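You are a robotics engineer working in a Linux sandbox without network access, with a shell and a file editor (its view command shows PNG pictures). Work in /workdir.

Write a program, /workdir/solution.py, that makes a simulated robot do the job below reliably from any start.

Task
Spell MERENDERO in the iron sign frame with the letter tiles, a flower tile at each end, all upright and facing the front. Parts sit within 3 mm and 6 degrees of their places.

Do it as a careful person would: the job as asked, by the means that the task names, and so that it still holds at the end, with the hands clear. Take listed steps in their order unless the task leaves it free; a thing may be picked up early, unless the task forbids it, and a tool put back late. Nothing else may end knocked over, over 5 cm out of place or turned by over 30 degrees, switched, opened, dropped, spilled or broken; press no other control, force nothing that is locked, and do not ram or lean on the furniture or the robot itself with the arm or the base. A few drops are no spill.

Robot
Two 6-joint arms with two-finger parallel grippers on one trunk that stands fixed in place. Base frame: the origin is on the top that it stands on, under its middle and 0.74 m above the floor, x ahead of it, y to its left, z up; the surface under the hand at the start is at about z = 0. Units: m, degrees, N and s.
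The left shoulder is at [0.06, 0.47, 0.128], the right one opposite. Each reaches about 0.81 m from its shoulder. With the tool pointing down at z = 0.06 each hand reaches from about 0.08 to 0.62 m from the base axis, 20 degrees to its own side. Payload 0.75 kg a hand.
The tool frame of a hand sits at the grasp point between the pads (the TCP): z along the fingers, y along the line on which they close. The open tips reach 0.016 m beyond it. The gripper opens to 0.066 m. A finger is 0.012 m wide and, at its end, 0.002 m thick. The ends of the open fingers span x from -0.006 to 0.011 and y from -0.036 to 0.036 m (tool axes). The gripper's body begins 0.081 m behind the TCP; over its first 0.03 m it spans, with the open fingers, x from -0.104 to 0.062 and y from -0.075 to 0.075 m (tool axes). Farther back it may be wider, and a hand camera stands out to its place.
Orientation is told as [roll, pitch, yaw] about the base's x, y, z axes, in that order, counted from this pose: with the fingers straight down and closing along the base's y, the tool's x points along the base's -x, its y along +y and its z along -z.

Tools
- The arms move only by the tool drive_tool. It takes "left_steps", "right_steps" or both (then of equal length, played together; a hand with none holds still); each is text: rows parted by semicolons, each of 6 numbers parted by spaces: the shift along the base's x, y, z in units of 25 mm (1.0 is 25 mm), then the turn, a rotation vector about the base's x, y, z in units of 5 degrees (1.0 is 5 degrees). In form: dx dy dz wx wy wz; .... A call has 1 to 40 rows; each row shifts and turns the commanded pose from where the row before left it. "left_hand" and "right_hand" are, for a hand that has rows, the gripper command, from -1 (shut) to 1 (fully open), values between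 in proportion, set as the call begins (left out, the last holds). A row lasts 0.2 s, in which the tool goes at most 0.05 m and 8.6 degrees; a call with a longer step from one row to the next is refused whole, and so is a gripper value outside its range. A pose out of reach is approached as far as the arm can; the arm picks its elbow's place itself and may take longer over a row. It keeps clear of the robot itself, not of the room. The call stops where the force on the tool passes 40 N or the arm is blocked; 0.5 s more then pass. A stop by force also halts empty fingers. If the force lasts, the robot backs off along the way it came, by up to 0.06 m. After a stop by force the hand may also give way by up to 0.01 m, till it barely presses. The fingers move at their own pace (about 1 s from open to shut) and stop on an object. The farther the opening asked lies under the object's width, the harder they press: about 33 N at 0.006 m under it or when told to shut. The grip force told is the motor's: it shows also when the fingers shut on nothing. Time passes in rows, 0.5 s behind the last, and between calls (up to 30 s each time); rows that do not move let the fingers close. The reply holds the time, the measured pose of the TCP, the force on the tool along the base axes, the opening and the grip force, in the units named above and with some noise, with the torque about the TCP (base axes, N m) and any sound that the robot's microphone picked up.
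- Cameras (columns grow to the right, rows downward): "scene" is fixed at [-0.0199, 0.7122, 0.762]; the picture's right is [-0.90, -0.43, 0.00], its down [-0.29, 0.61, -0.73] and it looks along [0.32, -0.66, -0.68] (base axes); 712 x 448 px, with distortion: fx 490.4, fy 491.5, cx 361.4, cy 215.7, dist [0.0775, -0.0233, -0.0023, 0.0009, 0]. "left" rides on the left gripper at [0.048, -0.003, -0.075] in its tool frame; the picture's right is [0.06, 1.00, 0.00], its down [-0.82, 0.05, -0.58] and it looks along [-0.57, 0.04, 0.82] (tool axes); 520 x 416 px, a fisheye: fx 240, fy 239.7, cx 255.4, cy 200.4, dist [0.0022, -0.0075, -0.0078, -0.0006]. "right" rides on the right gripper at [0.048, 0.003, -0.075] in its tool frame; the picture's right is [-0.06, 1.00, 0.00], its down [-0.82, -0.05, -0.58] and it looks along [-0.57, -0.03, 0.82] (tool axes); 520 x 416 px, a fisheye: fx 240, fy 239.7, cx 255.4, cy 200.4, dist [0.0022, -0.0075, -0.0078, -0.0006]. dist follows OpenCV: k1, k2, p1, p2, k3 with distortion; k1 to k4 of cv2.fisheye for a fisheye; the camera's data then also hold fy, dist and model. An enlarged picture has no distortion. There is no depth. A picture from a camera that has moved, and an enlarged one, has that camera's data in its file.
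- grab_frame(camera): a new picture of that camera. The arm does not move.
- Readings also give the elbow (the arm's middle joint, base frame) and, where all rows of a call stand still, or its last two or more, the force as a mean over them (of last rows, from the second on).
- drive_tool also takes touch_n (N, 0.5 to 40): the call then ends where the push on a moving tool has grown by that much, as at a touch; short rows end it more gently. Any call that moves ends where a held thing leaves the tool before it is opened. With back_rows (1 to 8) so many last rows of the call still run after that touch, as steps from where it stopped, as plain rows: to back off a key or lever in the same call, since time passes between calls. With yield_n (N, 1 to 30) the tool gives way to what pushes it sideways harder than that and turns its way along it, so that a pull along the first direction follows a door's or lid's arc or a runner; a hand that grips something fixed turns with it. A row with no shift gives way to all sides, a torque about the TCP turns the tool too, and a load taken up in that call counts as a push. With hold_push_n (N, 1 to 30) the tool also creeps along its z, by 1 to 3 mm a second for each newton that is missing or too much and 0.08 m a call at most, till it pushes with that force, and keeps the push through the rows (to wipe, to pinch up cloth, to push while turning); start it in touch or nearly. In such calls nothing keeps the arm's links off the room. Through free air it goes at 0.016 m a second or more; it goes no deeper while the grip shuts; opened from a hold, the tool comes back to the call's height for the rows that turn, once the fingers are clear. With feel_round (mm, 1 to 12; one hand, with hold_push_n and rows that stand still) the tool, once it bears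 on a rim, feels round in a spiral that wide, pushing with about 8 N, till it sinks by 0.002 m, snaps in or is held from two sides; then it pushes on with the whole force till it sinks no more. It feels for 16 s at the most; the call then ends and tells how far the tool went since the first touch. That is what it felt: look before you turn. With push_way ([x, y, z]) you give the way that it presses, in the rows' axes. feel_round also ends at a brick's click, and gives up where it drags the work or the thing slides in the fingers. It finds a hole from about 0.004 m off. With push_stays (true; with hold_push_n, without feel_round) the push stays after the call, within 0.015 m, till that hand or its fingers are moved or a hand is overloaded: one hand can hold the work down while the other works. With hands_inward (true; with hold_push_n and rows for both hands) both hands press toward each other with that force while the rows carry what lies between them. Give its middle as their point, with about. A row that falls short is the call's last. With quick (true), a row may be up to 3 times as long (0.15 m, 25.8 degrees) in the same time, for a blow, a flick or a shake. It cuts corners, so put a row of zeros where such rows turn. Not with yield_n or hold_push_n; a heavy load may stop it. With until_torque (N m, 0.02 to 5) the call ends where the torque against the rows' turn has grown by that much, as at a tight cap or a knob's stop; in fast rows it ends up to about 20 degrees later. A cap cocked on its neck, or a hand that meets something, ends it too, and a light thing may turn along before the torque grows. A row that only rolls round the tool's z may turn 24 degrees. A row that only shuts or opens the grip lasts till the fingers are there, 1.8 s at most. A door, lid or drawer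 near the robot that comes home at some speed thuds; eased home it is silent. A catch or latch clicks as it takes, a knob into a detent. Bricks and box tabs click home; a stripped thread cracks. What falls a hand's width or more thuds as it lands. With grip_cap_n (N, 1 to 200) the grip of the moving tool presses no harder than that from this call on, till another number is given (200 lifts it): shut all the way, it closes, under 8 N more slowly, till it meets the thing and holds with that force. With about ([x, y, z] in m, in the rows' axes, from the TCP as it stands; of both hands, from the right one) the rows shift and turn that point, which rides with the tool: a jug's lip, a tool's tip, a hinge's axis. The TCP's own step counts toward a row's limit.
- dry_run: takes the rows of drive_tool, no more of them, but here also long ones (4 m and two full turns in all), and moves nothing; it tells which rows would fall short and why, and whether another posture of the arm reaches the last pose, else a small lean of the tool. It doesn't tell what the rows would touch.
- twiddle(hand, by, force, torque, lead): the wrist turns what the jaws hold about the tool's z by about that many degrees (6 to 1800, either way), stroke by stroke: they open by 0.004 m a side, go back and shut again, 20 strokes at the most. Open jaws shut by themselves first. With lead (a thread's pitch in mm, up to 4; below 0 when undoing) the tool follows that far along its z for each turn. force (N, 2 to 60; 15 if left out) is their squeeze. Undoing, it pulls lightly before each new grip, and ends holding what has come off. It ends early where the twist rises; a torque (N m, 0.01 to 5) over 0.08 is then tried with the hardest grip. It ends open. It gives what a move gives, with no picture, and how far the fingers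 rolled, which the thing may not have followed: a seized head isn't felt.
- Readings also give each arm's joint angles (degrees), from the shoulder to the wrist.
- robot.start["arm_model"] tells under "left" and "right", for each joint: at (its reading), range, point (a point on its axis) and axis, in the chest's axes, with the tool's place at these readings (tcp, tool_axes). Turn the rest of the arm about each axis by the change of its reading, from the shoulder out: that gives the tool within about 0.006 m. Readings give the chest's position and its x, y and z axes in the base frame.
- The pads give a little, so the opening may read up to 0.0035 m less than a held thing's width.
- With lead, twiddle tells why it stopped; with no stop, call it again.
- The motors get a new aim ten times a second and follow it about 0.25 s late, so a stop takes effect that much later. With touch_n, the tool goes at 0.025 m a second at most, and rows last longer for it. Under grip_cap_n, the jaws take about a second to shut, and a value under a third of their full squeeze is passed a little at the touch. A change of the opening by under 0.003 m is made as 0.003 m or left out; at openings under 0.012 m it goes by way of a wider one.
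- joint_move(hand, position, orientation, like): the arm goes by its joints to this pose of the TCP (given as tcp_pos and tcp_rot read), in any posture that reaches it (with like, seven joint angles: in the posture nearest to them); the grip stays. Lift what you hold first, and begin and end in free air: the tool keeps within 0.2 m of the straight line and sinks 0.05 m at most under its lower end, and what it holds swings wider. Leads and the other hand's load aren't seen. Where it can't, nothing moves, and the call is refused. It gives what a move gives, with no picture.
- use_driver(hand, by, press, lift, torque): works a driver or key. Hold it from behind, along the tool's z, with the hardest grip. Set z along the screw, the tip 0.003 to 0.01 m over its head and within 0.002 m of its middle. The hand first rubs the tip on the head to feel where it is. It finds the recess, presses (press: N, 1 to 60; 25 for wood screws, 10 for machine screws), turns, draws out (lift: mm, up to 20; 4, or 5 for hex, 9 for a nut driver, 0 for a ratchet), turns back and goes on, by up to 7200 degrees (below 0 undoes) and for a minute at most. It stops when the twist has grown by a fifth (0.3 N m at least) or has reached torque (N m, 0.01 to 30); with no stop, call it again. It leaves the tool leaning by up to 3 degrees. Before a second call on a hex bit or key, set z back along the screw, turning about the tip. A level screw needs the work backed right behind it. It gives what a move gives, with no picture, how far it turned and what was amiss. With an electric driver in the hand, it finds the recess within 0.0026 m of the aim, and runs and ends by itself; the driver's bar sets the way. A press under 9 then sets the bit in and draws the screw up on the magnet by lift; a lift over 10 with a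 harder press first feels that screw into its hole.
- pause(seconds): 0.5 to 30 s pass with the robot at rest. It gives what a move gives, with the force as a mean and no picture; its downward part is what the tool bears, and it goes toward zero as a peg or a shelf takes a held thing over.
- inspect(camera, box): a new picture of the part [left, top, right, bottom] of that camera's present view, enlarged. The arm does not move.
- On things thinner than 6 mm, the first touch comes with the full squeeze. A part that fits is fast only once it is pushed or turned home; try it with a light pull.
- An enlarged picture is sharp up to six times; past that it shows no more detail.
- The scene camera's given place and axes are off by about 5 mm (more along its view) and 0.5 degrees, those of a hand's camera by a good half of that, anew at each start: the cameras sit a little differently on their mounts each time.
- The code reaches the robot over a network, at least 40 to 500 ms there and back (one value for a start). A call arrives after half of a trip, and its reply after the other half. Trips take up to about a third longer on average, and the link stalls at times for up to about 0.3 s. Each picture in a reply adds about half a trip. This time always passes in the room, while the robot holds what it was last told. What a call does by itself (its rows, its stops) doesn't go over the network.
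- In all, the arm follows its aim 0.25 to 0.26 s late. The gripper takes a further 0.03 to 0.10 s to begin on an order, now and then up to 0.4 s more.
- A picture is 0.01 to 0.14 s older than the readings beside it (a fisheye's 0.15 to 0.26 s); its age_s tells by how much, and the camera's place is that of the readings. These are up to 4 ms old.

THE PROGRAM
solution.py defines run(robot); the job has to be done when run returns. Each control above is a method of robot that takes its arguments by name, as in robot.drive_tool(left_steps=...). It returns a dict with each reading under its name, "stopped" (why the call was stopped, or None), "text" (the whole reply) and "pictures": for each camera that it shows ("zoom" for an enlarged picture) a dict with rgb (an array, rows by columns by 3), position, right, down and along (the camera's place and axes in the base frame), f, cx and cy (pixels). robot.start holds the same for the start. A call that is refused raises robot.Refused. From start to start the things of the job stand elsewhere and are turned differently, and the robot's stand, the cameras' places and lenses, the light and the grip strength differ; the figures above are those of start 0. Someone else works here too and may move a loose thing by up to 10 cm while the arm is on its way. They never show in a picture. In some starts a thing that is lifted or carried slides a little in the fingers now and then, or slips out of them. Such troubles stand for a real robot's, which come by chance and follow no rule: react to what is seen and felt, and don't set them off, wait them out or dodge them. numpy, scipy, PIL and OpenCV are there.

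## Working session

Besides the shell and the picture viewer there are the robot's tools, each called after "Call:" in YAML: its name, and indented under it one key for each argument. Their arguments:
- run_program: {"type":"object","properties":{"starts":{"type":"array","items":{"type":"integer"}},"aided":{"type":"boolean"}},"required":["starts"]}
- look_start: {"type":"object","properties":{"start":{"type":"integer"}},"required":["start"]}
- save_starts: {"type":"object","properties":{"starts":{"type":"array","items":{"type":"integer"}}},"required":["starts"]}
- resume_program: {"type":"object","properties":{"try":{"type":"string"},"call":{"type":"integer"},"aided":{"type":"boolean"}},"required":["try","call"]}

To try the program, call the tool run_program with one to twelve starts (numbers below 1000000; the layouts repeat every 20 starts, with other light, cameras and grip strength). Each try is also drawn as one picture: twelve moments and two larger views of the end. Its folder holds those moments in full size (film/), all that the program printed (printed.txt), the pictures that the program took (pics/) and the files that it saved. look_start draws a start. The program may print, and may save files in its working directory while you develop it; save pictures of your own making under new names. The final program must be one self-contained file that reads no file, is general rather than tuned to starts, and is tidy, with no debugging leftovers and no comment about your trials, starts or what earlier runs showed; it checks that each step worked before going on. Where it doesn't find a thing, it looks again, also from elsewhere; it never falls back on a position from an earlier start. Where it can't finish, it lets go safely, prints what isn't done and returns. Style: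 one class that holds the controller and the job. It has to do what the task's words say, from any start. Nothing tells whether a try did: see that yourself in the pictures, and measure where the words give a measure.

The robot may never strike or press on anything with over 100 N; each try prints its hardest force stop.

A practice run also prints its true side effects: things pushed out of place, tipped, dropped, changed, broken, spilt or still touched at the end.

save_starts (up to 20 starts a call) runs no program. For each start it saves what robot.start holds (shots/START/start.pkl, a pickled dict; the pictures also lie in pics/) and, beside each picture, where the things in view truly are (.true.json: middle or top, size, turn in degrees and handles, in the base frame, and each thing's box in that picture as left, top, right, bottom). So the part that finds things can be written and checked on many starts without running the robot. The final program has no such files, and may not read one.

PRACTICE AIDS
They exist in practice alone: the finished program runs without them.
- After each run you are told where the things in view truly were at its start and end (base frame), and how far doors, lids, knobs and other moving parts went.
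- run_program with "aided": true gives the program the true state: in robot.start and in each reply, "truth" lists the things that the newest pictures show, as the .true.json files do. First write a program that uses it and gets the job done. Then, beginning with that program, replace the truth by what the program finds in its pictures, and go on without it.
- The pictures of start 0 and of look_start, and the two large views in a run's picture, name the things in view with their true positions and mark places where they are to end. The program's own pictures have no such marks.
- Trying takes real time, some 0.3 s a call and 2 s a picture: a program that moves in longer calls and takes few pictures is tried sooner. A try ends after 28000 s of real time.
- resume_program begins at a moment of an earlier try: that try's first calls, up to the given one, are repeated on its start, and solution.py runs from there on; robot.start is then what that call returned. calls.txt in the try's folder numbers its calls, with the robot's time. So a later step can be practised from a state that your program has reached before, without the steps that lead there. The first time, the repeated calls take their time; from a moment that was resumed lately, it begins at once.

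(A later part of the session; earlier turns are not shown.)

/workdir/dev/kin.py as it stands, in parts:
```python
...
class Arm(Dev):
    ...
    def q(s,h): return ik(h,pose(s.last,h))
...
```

View /workdir/pics/a.png

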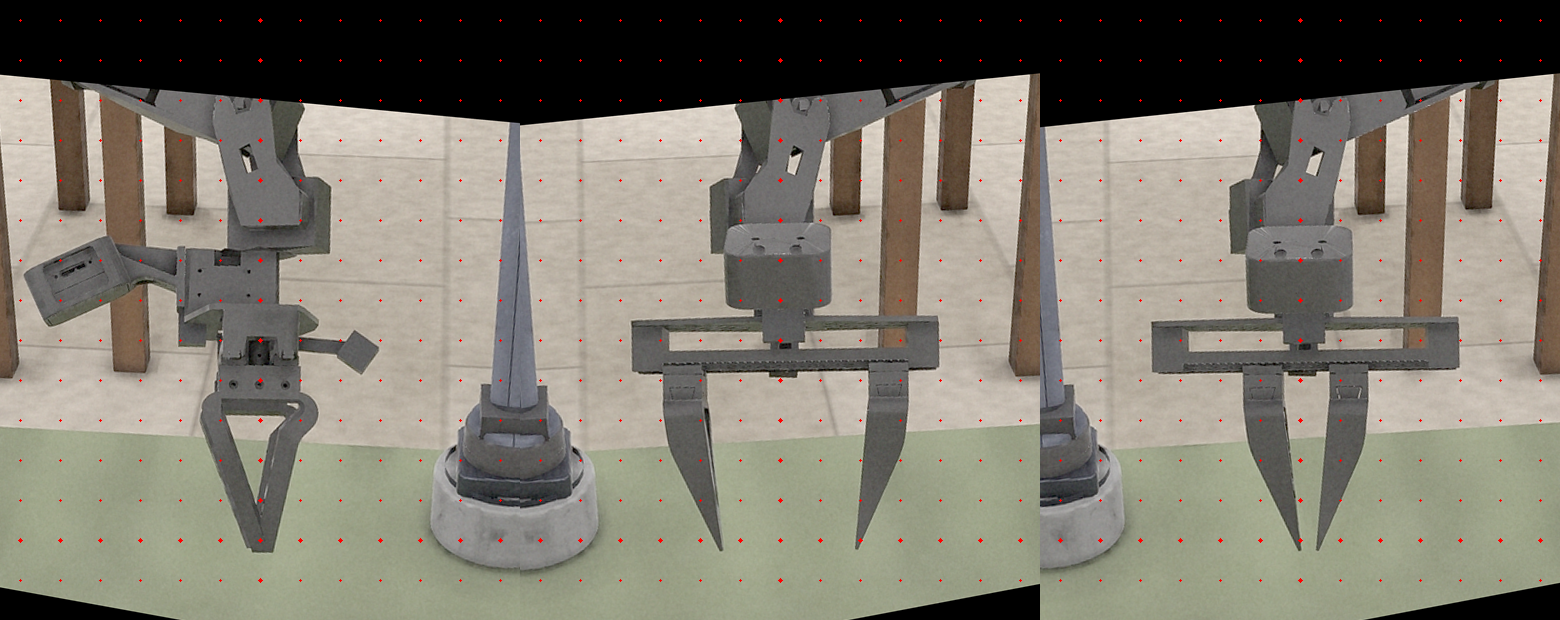

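```bash
cd /workdir
cd dev && cat > core.py <<'E'
"""Spells MERENDERO, between two flower tiles, in the iron sign frame.

The arms read their own pose only roughly, so the job is steered by sight: edge
models of the frame, racks, tiles and fingers are fitted to every picture, and one
Kalman filter holds the poses of all things together with the errors of the arms
and cameras. Units are metres and radians.
"""
from types import SimpleNamespace as Record

import cv2
import numpy as np
from scipy.optimize import linear_sum_assignment
from scipy.spatial import ConvexHull
from scipy.spatial.transform import Rotation

SIGN = "*MERENDERO*"
DEG = np.pi / 180
MM = 0.001

# Tiles, frame and racks share one convention: x in reading direction, front at -y, z up.
TILE = np.array([35, 8, 75]) * MM
PITCH = 40 * MM
SLOT_FLOOR = 26 * MM
SLOT_MOUTH = 72 * MM
RACK_SIZE = np.array([160, 126, 18]) * MM
RACK_PLACES = [(x * MM, y * MM, 41.5 * MM) for y in (-50, 50) for x in (-52, 0, 52)]

# Log brightness and two log colour ratios against the table top: means, then spreads.
LOOKS = {
    "table": (0.0, 0.0, 0.0, 0.25, 0.035, 0.045),
    "base": (-0.2, 0.39, 0.07, 0.3, 0.06, 0.08),
    "rack": (0.25, 0.24, 0.07, 0.3, 0.04, 0.06),
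    "tile": (0.4, 0.12, -0.14, 0.25, 0.045, 0.06),
    "dark": (-1.1, 0.11, -0.2, 0.42, 0.09, 0.09),
}
TABLE, BASE, RACK, WHITE, DARK, UNKNOWN = range(6)

UPPER_ARM, FOREARM, HAND = 0.3059, 0.3, 0.1997
ELBOW_SET = 11.22 * DEG
JOINT_RANGE = np.array([[-120, -70, 30, -100, 8, -171], [120, 66, 165, 100, 122, 171]]) * DEG
FULL_OPENING = 66 * MM
TIP = 16 * MM
FINGER = dict(x0=-5., x1=6.5, t=2., zm=-40., xm=24., im=7., om=27., zb=-57., xb=29., ib=9.)


# ---------------------------------------------------------------- poses

def rigid(position=(0, 0, 0), rotation=np.eye(3)):
    pose = np.eye(4)
    pose[:3, :3], pose[:3, 3] = rotation, position
    return pose


def turn(vector):
    return cv2.Rodrigues(np.asarray(vector, float))[0]


def turn_vector(rotation):
    return Rotation.from_matrix(rotation).as_rotvec()


def about(axis, angle):
    """Rotation about the x (0), y (1) or z (2) axis."""
    return turn(np.eye(3)[axis] * angle)


def nudge(twist):
    return rigid(twist[:3], turn(twist[3:]))


def inverse(pose):
    return rigid(-pose[:3, 3] @ pose[:3, :3], pose[:3, :3].T)


def carry(pose, points):
    return np.asarray(points) @ pose[:3, :3].T + pose[:3, 3]


def raised(pose, height):
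    return rigid((0, 0, height)) @ pose


def unit(vectors):
    return vectors / (np.linalg.norm(vectors, axis=-1, keepdims=True) + 1e-12)


def spread(shift, angle):
    """Six standard deviations from millimetres and degrees, each one value or three."""
    return np.r_[np.ones(3) * shift * MM, np.ones(3) * angle * DEG]


# ---------------------------------------------------------------- arm geometry

def link_poses(shoulder, q):
    """Poses of the upper arm, the forearm and the tool; the links run along their z."""
    upper = rigid(shoulder, about(2, q[0]) @ about(1, q[1] + ELBOW_SET))
    fore = upper @ rigid((0, 0, UPPER_ARM), about(1, q[2] - ELBOW_SET))
    wrist = fore @ rigid((0, 0, FOREARM), about(2, q[3]) @ about(1, q[4]) @ about(2, q[5]))
    return upper, fore, wrist @ rigid((0, 0, HAND))


def tool_pose(shoulder, q):
    return link_poses(shoulder, q)[2]


def joint_angles(shoulder, tool):
    """Elbow-up joint angles for a tool pose; the arm is straight where it falls short."""
    wrist = tool[:3, 3] - HAND * tool[:3, 2] - shoulder
    span = min(np.linalg.norm(wrist), UPPER_ARM + FOREARM - 1e-6)
    waist = np.arctan2(wrist[1], wrist[0])
    lean = np.arctan2(np.hypot(*wrist[:2]), wrist[2]) - np.arccos(
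        np.clip((UPPER_ARM ** 2 + span ** 2 - FOREARM ** 2) / (2 * UPPER_ARM * span), -1, 1))
    bend = np.arccos(np.clip((span ** 2 - UPPER_ARM ** 2 - FOREARM ** 2) / (2 * UPPER_ARM * FOREARM), -1, 1))
    rest = (about(2, waist) @ about(1, lean + bend)).T @ tool[:3, :3]
    return np.array([waist, lean - ELBOW_SET, bend + ELBOW_SET, np.arctan2(rest[1, 2], rest[0, 2]),
                     np.arccos(np.clip(rest[2, 2], -1, 1)), np.arctan2(rest[2, 1], -rest[2, 0])])


def gravity_levers(shoulder, q):
    """Measures, from 0 to about 1, of the weight that each joint bears."""
    upper, fore, tool = link_poses(shoulder, q)
    wrist = tool[:3, 3] - HAND * tool[:3, 2]
    masses = [(tool[:3, 3] - 0.6 * HAND * tool[:3, 2], 1.0), ((fore[:3, 3] + wrist) / 2, 0.8), (fore[:3, 3], 0.8)]

    def moment(point, axis, count):
        return sum(mass * np.cross(place - point, (0, 0, -1)) @ axis for place, mass in masses[:count])

    pitch_axis = fore[:3, :3] @ about(2, q[3])[:, 1]
    return np.array([0, moment(shoulder, upper[:3, 1], 3), moment(fore[:3, 3], fore[:3, 1], 2) / 0.5,
                     moment(wrist, fore[:3, 2], 1) / 0.08, moment(wrist, pitch_axis, 1) / 0.08, 0])


# ---------------------------------------------------------------- shapes

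def block(x, y, z):
    return [(a, b, c) for a in x for b in y for c in z]


def solid(corners, look, rounding=0.0, edges=True, top=1.0, side=0.7):
    """A convex body from corners in millimetres, with points along its edges.

    top and side are the expected brightness of its upward and its upright faces.
    """
    corners = np.array(corners, float) * MM
    hull = ConvexHull(corners)
    lines = []
    for a, neighbours in enumerate(hull.neighbors):
        for k, b in enumerate(neighbours):
            normals = hull.equations[[a, b], :3]
            if edges and b > a and normals[0] @ normals[1] < 0.995:
                start, end = corners[np.delete(hull.simplices[a], k)]
                count = max(1, int(np.linalg.norm(end - start) / MM) - 1)
                along = (np.arange(count)[:, None] + 1) / (count + 1)
                rest = np.r_[unit(end - start), normals.ravel(), rounding * MM, len(lines)]
                lines.append(np.c_[start + along * (end - start), np.tile(rest, (count, 1))])
    planes = np.unique(hull.equations.round(6), axis=0)
    return Record(planes=planes, lines=lines, look=look, shade=(top, side), corners=corners)


def shape(*solids):
    """Solids packed for ray casting. A row of `rim` holds a point on an edge, the edge's
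    direction, the normals of its two faces, its rounding and its number."""
    planes = np.tile([0, 0, 0, -1.0], (len(solids), 20, 1))
    for packed, body in zip(planes, solids):
        packed[:len(body.planes)] = body.planes
    lines = [line for body in solids for line in body.lines]
    rim = np.vstack([np.c_[line[:, :-1], np.full(len(line), k)] for k, line in enumerate(lines)] or [np.zeros((0, 14))])
    bounds = np.array([(body.corners.min(0), body.corners.max(0)) for body in solids])
    return Record(planes=planes, faces=[len(body.planes) for body in solids], rim=rim, bounds=bounds,
                  looks=[body.look for body in solids], shades=[body.shade for body in solids])


def frame_shape():
    solids = [solid(block((-234, 234), (-40, 40), (0, 20)), BASE, 2, side=0.85),
              solid(block((-222, 222), (-12, 12), (20, 26)), DARK, 1, top=0.8),
              solid(block((-220, 220), (-4.6, 4.6), (25, 26.1)), DARK, edges=False, top=0.35),
              solid(block((-222, 222), (4.6, 7.6), (26, 72)), DARK, 1),
              solid(block((-222, 222), (-7.6, -4.6), (26, 30)), DARK, top=0.8)]
    for x in (np.arange(len(SIGN) + 1) - len(SIGN) / 2) * PITCH / MM:
        rib = block((x - 2, x + 2), (-4.6, 4.6), (26, 67.3)) + block([x], (-4.6, 4.6), [70])
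        flange = block((x - 4.5, x + 4.5), (-7.6, -4.6), (30, 67)) + block((x - 4.5, x + 4.5), [-7.6], [70.2])
        solids += [solid(rib, DARK), solid(flange, DARK)]
    return shape(*solids)


def rack_shape():
    x, y, z = RACK_SIZE / MM
    return shape(solid(block((-x / 2, x / 2), (-y / 2, y / 2), (0, z)), RACK, 1))


def tile_shape():
    return shape(solid(block(*np.outer(TILE / MM, (-0.5, 0.5))), WHITE, 1, side=0.8))


def finger_shape(side):
    """A finger whose pad lies at y = 0."""
    g = Record(**FINGER)
    corners = (block((g.x0, g.x1), (0, g.t), [TIP / MM]) + block((-g.xm, g.xm), (g.im, g.om), [g.zm])
               + block((-g.xb, g.xb), (g.ib, g.om), [g.zb]))
    mount = block((-29, 29), (9, 28), (-75, -50))
    return shape(solid(np.array(corners) * (1, side, 1), DARK, side=1.0),
                 solid(np.array(mount) * (1, side, 1), UNKNOWN, edges=False))


def bulk(*blocks):
    """Parts of the robot: they hide things, but their outline is not used."""
    return shape(*[solid(block(*sides), UNKNOWN, edges=False) for sides in blocks])


def cast_rays(scene, origin, rays):
    """Distance, solid (-1 for none) and face normal at which each ray first hits."""
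    depth, body, normal = np.full(len(rays), np.inf), np.full(len(rays), -1), np.zeros((len(rays), 3))
    offsets = scene.centres - origin
    ahead = rays @ offsets.T
    near = (offsets ** 2).sum(1) - np.maximum(ahead, 0) ** 2 < scene.radii ** 2
    for k in np.flatnonzero(near.any(0)):
        planes, which = scene.planes[k], np.flatnonzero(near[:, k])
        slope = rays[which] @ planes[:, :3].T
        reach = -(planes[:, :3] @ origin + planes[:, 3]) / np.where(np.abs(slope) < 1e-12, 1e-12, slope)
        entries = np.where(slope < 0, reach, -np.inf)
        entry = entries.max(1)
        hit = (entry > 0) & (entry < np.where(slope < 0, np.inf, reach).min(1)) & (entry < depth[which])
        depth[which[hit]], body[which[hit]] = entry[hit], k
        normal[which[hit]] = planes[entries[hit].argmax(1), :3]
    return depth, body, normal


# ---------------------------------------------------------------- pictures

def camera_pose(picture):
    axes = np.c_[picture["right"], picture["down"], picture["along"]]
    return rigid(picture["position"], Rotation.from_matrix(axes).as_matrix())


def project(picture, points):
    """Pixels of points given in the camera's axes."""
    x, y, z = np.moveaxis(points, -1, 0)
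    if picture.get("model") == "fisheye":
        radius = np.hypot(x, y) + 1e-12
        angle = np.arctan2(radius, z)
        scale = angle * np.polyval([*picture["dist"][::-1], 1], np.minimum(angle, 1.4) ** 2) / radius
        u, v = x * scale, y * scale
    else:
        u, v = x / np.maximum(z, 1e-4), y / np.maximum(z, 1e-4)
        if picture.get("dist") is not None:
            k1, k2, p1, p2, k3 = picture["dist"]
            r2 = np.minimum(u * u + v * v, 1.5)
            gain = np.polyval([k3, k2, k1, 1], r2)
            u, v = (u * gain + 2 * p1 * u * v + p2 * (r2 + 2 * u * u),
                    v * gain + p1 * (r2 + 2 * v * v) + 2 * p2 * u * v)
    return np.stack([picture["cx"] + picture["f"] * u, picture["cy"] + picture.get("fy", picture["f"]) * v], -1)


def in_picture(picture, pixels, border=3):
    height, width = picture["rgb"].shape[:2]
    inside = ((pixels > border) & (pixels < (width - 1 - border, height - 1 - border))).all(-1)
    if picture.get("model") == "fisheye":
        inside &= np.linalg.norm(pixels - (picture["cx"], picture["cy"]), axis=-1) < 0.47 * width - border
    return inside


def sample(image, pixels):
    """Image values at a two-dimensional array of pixels."""
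    pixels = np.clip(pixels, -1e4, 1e4).astype(np.float32)
    return cv2.remap(image, pixels[..., 0], pixels[..., 1], cv2.INTER_LINEAR, borderMode=cv2.BORDER_REPLICATE)


def log_colours(rgb):
    logs = np.log(np.asarray(rgb, np.float32) + 8)
    return np.stack([logs.mean(-1), logs[..., 0] - logs[..., 1], logs[..., 1] - logs[..., 2]], -1)


def plain_colours(logs):
    green = logs[..., 0] + (logs[..., 2] - logs[..., 1]) / 3
    return np.exp(np.stack([green + logs[..., 1], green, green - logs[..., 2]], -1)) - 8


def table_colour(colours, fallback):
    """The green of the table top, which sets a picture's white balance."""
    some = colours.reshape(-1, 3)[::5]
    green = (some[:, 0] > 4) & (np.abs(some[:, 1] + 0.08) < 0.09) & (np.abs(some[:, 2] - 0.25) < 0.14)
    return np.median(some[green], 0) if green.mean() > 0.04 else fallback


def look_shares(colours, table):
    """For each look, and last for none of them, how likely each pixel shows it."""
    looks = np.array(list(LOOKS.values()), np.float32)
    scores = [-0.5 * (((colours - table - look[:3]) / look[3:]) ** 2).sum(-1) - np.log(look[3:].prod())
              for look in looks]
    odds = np.exp(np.array(scores + [np.zeros_like(scores[0])]))
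    return (odds / odds.sum(0)).astype(np.float32)
E
```

```text
(no output)
```

```bash
cd /workdir; ls; cat dev/core.py
```

```text
dev
mont.py
pics
runs
shots
solution.py
start0
tab.py
"""Spells MERENDERO, between two flower tiles, in the iron sign frame.

The arms read their own pose only roughly, so the job is steered by sight: edge
models of the frame, racks, tiles and fingers are fitted to every picture, and one
Kalman filter holds the poses of all things together with the errors of the arms
and cameras. Units are metres and radians.
"""
from types import SimpleNamespace as Record

import cv2
import numpy as np
from scipy.optimize import linear_sum_assignment
from scipy.spatial import ConvexHull
from scipy.spatial.transform import Rotation

SIGN = "*MERENDERO*"
DEG = np.pi / 180
MM = 0.001

# Tiles, frame and racks share one convention: x in reading direction, front at -y, z up.
TILE = np.array([35, 8, 75]) * MM
PITCH = 40 * MM
SLOT_FLOOR = 26 * MM
SLOT_MOUTH = 72 * MM
RACK_SIZE = np.array([160, 126, 18]) * MM
RACK_PLACES = [(x * MM, y * MM, 41.5 * MM) for y in (-50, 50) for x in (-52, 0, 52)]

# Log brightness and two log colour ratios against the table top: means, then spreads.
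LOOKS = {
    "table": (0.0, 0.0, 0.0, 0.25, 0.035, 0.045),
    "base": (-0.2, 0.39, 0.07, 0.3, 0.06, 0.08),
    "rack": (0.25, 0.24, 0.07, 0.3, 0.04, 0.06),
    "tile": (0.4, 0.12, -0.14, 0.25, 0.045, 0.06),
    "dark": (-1.1, 0.11, -0.2, 0.42, 0.09, 0.09),
}
TABLE, BASE, RACK, WHITE, DARK, UNKNOWN = range(6)

UPPER_ARM, FOREARM, HAND = 0.3059, 0.3, 0.1997
ELBOW_SET = 11.22 * DEG
JOINT_RANGE = np.array([[-120, -70, 30, -100, 8, -171], [120, 66, 165, 100, 122, 171]]) * DEG
FULL_OPENING = 66 * MM
TIP = 16 * MM
FINGER = dict(x0=-5., x1=6.5, t=2., zm=-40., xm=24., im=7., om=27., zb=-57., xb=29., ib=9.)


# ---------------------------------------------------------------- poses

def rigid(position=(0, 0, 0), rotation=np.eye(3)):
    pose = np.eye(4)
    pose[:3, :3], pose[:3, 3] = rotation, position
    return pose


def turn(vector):
    return cv2.Rodrigues(np.asarray(vector, float))[0]


def turn_vector(rotation):
    return Rotation.from_matrix(rotation).as_rotvec()


def about(axis, angle):
    """Rotation about the x (0), y (1) or z (2) axis."""
    return turn(np.eye(3)[axis] * angle)


def nudge(twist):
    return rigid(twist[:3], turn(twist[3:]))


def inverse(pose):
    return rigid(-pose[:3, 3] @ pose[:3, :3], pose[:3, :3].T)


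def carry(pose, points):
    return np.asarray(points) @ pose[:3, :3].T + pose[:3, 3]


def raised(pose, height):
    return rigid((0, 0, height)) @ pose


def unit(vectors):
    return vectors / (np.linalg.norm(vectors, axis=-1, keepdims=True) + 1e-12)


def spread(shift, angle):
    """Six standard deviations from millimetres and degrees, each one value or three."""
    return np.r_[np.ones(3) * shift * MM, np.ones(3) * angle * DEG]


# ---------------------------------------------------------------- arm geometry

def link_poses(shoulder, q):
    """Poses of the upper arm, the forearm and the tool; the links run along their z."""
    upper = rigid(shoulder, about(2, q[0]) @ about(1, q[1] + ELBOW_SET))
    fore = upper @ rigid((0, 0, UPPER_ARM), about(1, q[2] - ELBOW_SET))
    wrist = fore @ rigid((0, 0, FOREARM), about(2, q[3]) @ about(1, q[4]) @ about(2, q[5]))
    return upper, fore, wrist @ rigid((0, 0, HAND))


def tool_pose(shoulder, q):
    return link_poses(shoulder, q)[2]


def joint_angles(shoulder, tool):
    """Elbow-up joint angles for a tool pose; the arm is straight where it falls short."""
    wrist = tool[:3, 3] - HAND * tool[:3, 2] - shoulder
    span = min(np.linalg.norm(wrist), UPPER_ARM + FOREARM - 1e-6)
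    waist = np.arctan2(wrist[1], wrist[0])
    lean = np.arctan2(np.hypot(*wrist[:2]), wrist[2]) - np.arccos(
        np.clip((UPPER_ARM ** 2 + span ** 2 - FOREARM ** 2) / (2 * UPPER_ARM * span), -1, 1))
    bend = np.arccos(np.clip((span ** 2 - UPPER_ARM ** 2 - FOREARM ** 2) / (2 * UPPER_ARM * FOREARM), -1, 1))
    rest = (about(2, waist) @ about(1, lean + bend)).T @ tool[:3, :3]
    return np.array([waist, lean - ELBOW_SET, bend + ELBOW_SET, np.arctan2(rest[1, 2], rest[0, 2]),
                     np.arccos(np.clip(rest[2, 2], -1, 1)), np.arctan2(rest[2, 1], -rest[2, 0])])


def gravity_levers(shoulder, q):
    """Measures, from 0 to about 1, of the weight that each joint bears."""
    upper, fore, tool = link_poses(shoulder, q)
    wrist = tool[:3, 3] - HAND * tool[:3, 2]
    masses = [(tool[:3, 3] - 0.6 * HAND * tool[:3, 2], 1.0), ((fore[:3, 3] + wrist) / 2, 0.8), (fore[:3, 3], 0.8)]

    def moment(point, axis, count):
        return sum(mass * np.cross(place - point, (0, 0, -1)) @ axis for place, mass in masses[:count])

    pitch_axis = fore[:3, :3] @ about(2, q[3])[:, 1]
    return np.array([0, moment(shoulder, upper[:3, 1], 3), moment(fore[:3, 3], fore[:3, 1], 2) / 0.5,
                     moment(wrist, fore[:3, 2], 1) / 0.08, moment(wrist, pitch_axis, 1) / 0.08, 0])


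# ---------------------------------------------------------------- shapes

def block(x, y, z):
    return [(a, b, c) for a in x for b in y for c in z]


def solid(corners, look, rounding=0.0, edges=True, top=1.0, side=0.7):
    """A convex body from corners in millimetres, with points along its edges.

    top and side are the expected brightness of its upward and its upright faces.
    """
    corners = np.array(corners, float) * MM
    hull = ConvexHull(corners)
    lines = []
    for a, neighbours in enumerate(hull.neighbors):
        for k, b in enumerate(neighbours):
            normals = hull.equations[[a, b], :3]
            if edges and b > a and normals[0] @ normals[1] < 0.995:
                start, end = corners[np.delete(hull.simplices[a], k)]
                count = max(1, int(np.linalg.norm(end - start) / MM) - 1)
                along = (np.arange(count)[:, None] + 1) / (count + 1)
                rest = np.r_[unit(end - start), normals.ravel(), rounding * MM, len(lines)]
                lines.append(np.c_[start + along * (end - start), np.tile(rest, (count, 1))])
    planes = np.unique(hull.equations.round(6), axis=0)
    return Record(planes=planes, lines=lines, look=look, shade=(top, side), corners=corners)


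def shape(*solids):
    """Solids packed for ray casting. A row of `rim` holds a point on an edge, the edge's
    direction, the normals of its two faces, its rounding and its number."""
    planes = np.tile([0, 0, 0, -1.0], (len(solids), 20, 1))
    for packed, body in zip(planes, solids):
        packed[:len(body.planes)] = body.planes
    lines = [line for body in solids for line in body.lines]
    rim = np.vstack([np.c_[line[:, :-1], np.full(len(line), k)] for k, line in enumerate(lines)] or [np.zeros((0, 14))])
    bounds = np.array([(body.corners.min(0), body.corners.max(0)) for body in solids])
    return Record(planes=planes, faces=[len(body.planes) for body in solids], rim=rim, bounds=bounds,
                  looks=[body.look for body in solids], shades=[body.shade for body in solids])


def frame_shape():
    solids = [solid(block((-234, 234), (-40, 40), (0, 20)), BASE, 2, side=0.85),
              solid(block((-222, 222), (-12, 12), (20, 26)), DARK, 1, top=0.8),
              solid(block((-220, 220), (-4.6, 4.6), (25, 26.1)), DARK, edges=False, top=0.35),
              solid(block((-222, 222), (4.6, 7.6), (26, 72)), DARK, 1),
              solid(block((-222, 222), (-7.6, -4.6), (26, 30)), DARK, top=0.8)]
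    for x in (np.arange(len(SIGN) + 1) - len(SIGN) / 2) * PITCH / MM:
        rib = block((x - 2, x + 2), (-4.6, 4.6), (26, 67.3)) + block([x], (-4.6, 4.6), [70])
        flange = block((x - 4.5, x + 4.5), (-7.6, -4.6), (30, 67)) + block((x - 4.5, x + 4.5), [-7.6], [70.2])
        solids += [solid(rib, DARK), solid(flange, DARK)]
    return shape(*solids)


def rack_shape():
    x, y, z = RACK_SIZE / MM
    return shape(solid(block((-x / 2, x / 2), (-y / 2, y / 2), (0, z)), RACK, 1))


def tile_shape():
    return shape(solid(block(*np.outer(TILE / MM, (-0.5, 0.5))), WHITE, 1, side=0.8))


def finger_shape(side):
    """A finger whose pad lies at y = 0."""
    g = Record(**FINGER)
    corners = (block((g.x0, g.x1), (0, g.t), [TIP / MM]) + block((-g.xm, g.xm), (g.im, g.om), [g.zm])
               + block((-g.xb, g.xb), (g.ib, g.om), [g.zb]))
    mount = block((-29, 29), (9, 28), (-75, -50))
    return shape(solid(np.array(corners) * (1, side, 1), DARK, side=1.0),
                 solid(np.array(mount) * (1, side, 1), UNKNOWN, edges=False))


def bulk(*blocks):
    """Parts of the robot: they hide things, but their outline is not used."""
    return shape(*[solid(block(*sides), UNKNOWN, edges=False) for sides in blocks])


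def cast_rays(scene, origin, rays):
    """Distance, solid (-1 for none) and face normal at which each ray first hits."""
    depth, body, normal = np.full(len(rays), np.inf), np.full(len(rays), -1), np.zeros((len(rays), 3))
    offsets = scene.centres - origin
    ahead = rays @ offsets.T
    near = (offsets ** 2).sum(1) - np.maximum(ahead, 0) ** 2 < scene.radii ** 2
    for k in np.flatnonzero(near.any(0)):
        planes, which = scene.planes[k], np.flatnonzero(near[:, k])
        slope = rays[which] @ planes[:, :3].T
        reach = -(planes[:, :3] @ origin + planes[:, 3]) / np.where(np.abs(slope) < 1e-12, 1e-12, slope)
        entries = np.where(slope < 0, reach, -np.inf)
        entry = entries.max(1)
        hit = (entry > 0) & (entry < np.where(slope < 0, np.inf, reach).min(1)) & (entry < depth[which])
        depth[which[hit]], body[which[hit]] = entry[hit], k
        normal[which[hit]] = planes[entries[hit].argmax(1), :3]
    return depth, body, normal


# ---------------------------------------------------------------- pictures

def camera_pose(picture):
    axes = np.c_[picture["right"], picture["down"], picture["along"]]
    return rigid(picture["position"], Rotation.from_matrix(axes).as_matrix())


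def project(picture, points):
    """Pixels of points given in the camera's axes."""
    x, y, z = np.moveaxis(points, -1, 0)
    if picture.get("model") == "fisheye":
        radius = np.hypot(x, y) + 1e-12
        angle = np.arctan2(radius, z)
        scale = angle * np.polyval([*picture["dist"][::-1], 1], np.minimum(angle, 1.4) ** 2) / radius
        u, v = x * scale, y * scale
    else:
        u, v = x / np.maximum(z, 1e-4), y / np.maximum(z, 1e-4)
        if picture.get("dist") is not None:
            k1, k2, p1, p2, k3 = picture["dist"]
            r2 = np.minimum(u * u + v * v, 1.5)
            gain = np.polyval([k3, k2, k1, 1], r2)
            u, v = (u * gain + 2 * p1 * u * v + p2 * (r2 + 2 * u * u),
                    v * gain + p1 * (r2 + 2 * v * v) + 2 * p2 * u * v)
    return np.stack([picture["cx"] + picture["f"] * u, picture["cy"] + picture.get("fy", picture["f"]) * v], -1)


def in_picture(picture, pixels, border=3):
    height, width = picture["rgb"].shape[:2]
    inside = ((pixels > border) & (pixels < (width - 1 - border, height - 1 - border))).all(-1)
    if picture.get("model") == "fisheye":
        inside &= np.linalg.norm(pixels - (picture["cx"], picture["cy"]), axis=-1) < 0.47 * width - border
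    return inside


def sample(image, pixels):
    """Image values at a two-dimensional array of pixels."""
    pixels = np.clip(pixels, -1e4, 1e4).astype(np.float32)
    return cv2.remap(image, pixels[..., 0], pixels[..., 1], cv2.INTER_LINEAR, borderMode=cv2.BORDER_REPLICATE)


def log_colours(rgb):
    logs = np.log(np.asarray(rgb, np.float32) + 8)
    return np.stack([logs.mean(-1), logs[..., 0] - logs[..., 1], logs[..., 1] - logs[..., 2]], -1)


def plain_colours(logs):
    green = logs[..., 0] + (logs[..., 2] - logs[..., 1]) / 3
    return np.exp(np.stack([green + logs[..., 1], green, green - logs[..., 2]], -1)) - 8


def table_colour(colours, fallback):
    """The green of the table top, which sets a picture's white balance."""
    some = colours.reshape(-1, 3)[::5]
    green = (some[:, 0] > 4) & (np.abs(some[:, 1] + 0.08) < 0.09) & (np.abs(some[:, 2] - 0.25) < 0.14)
    return np.median(some[green], 0) if green.mean() > 0.04 else fallback


def look_shares(colours, table):
    """For each look, and last for none of them, how likely each pixel shows it."""
    looks = np.array(list(LOOKS.values()), np.float32)
    scores = [-0.5 * (((colours - table - look[:3]) / look[3:]) ** 2).sum(-1) - np.log(look[3:].prod())
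              for look in looks]
    odds = np.exp(np.array(scores + [np.zeros_like(scores[0])]))
    return (odds / odds.sum(0)).astype(np.float32)
```

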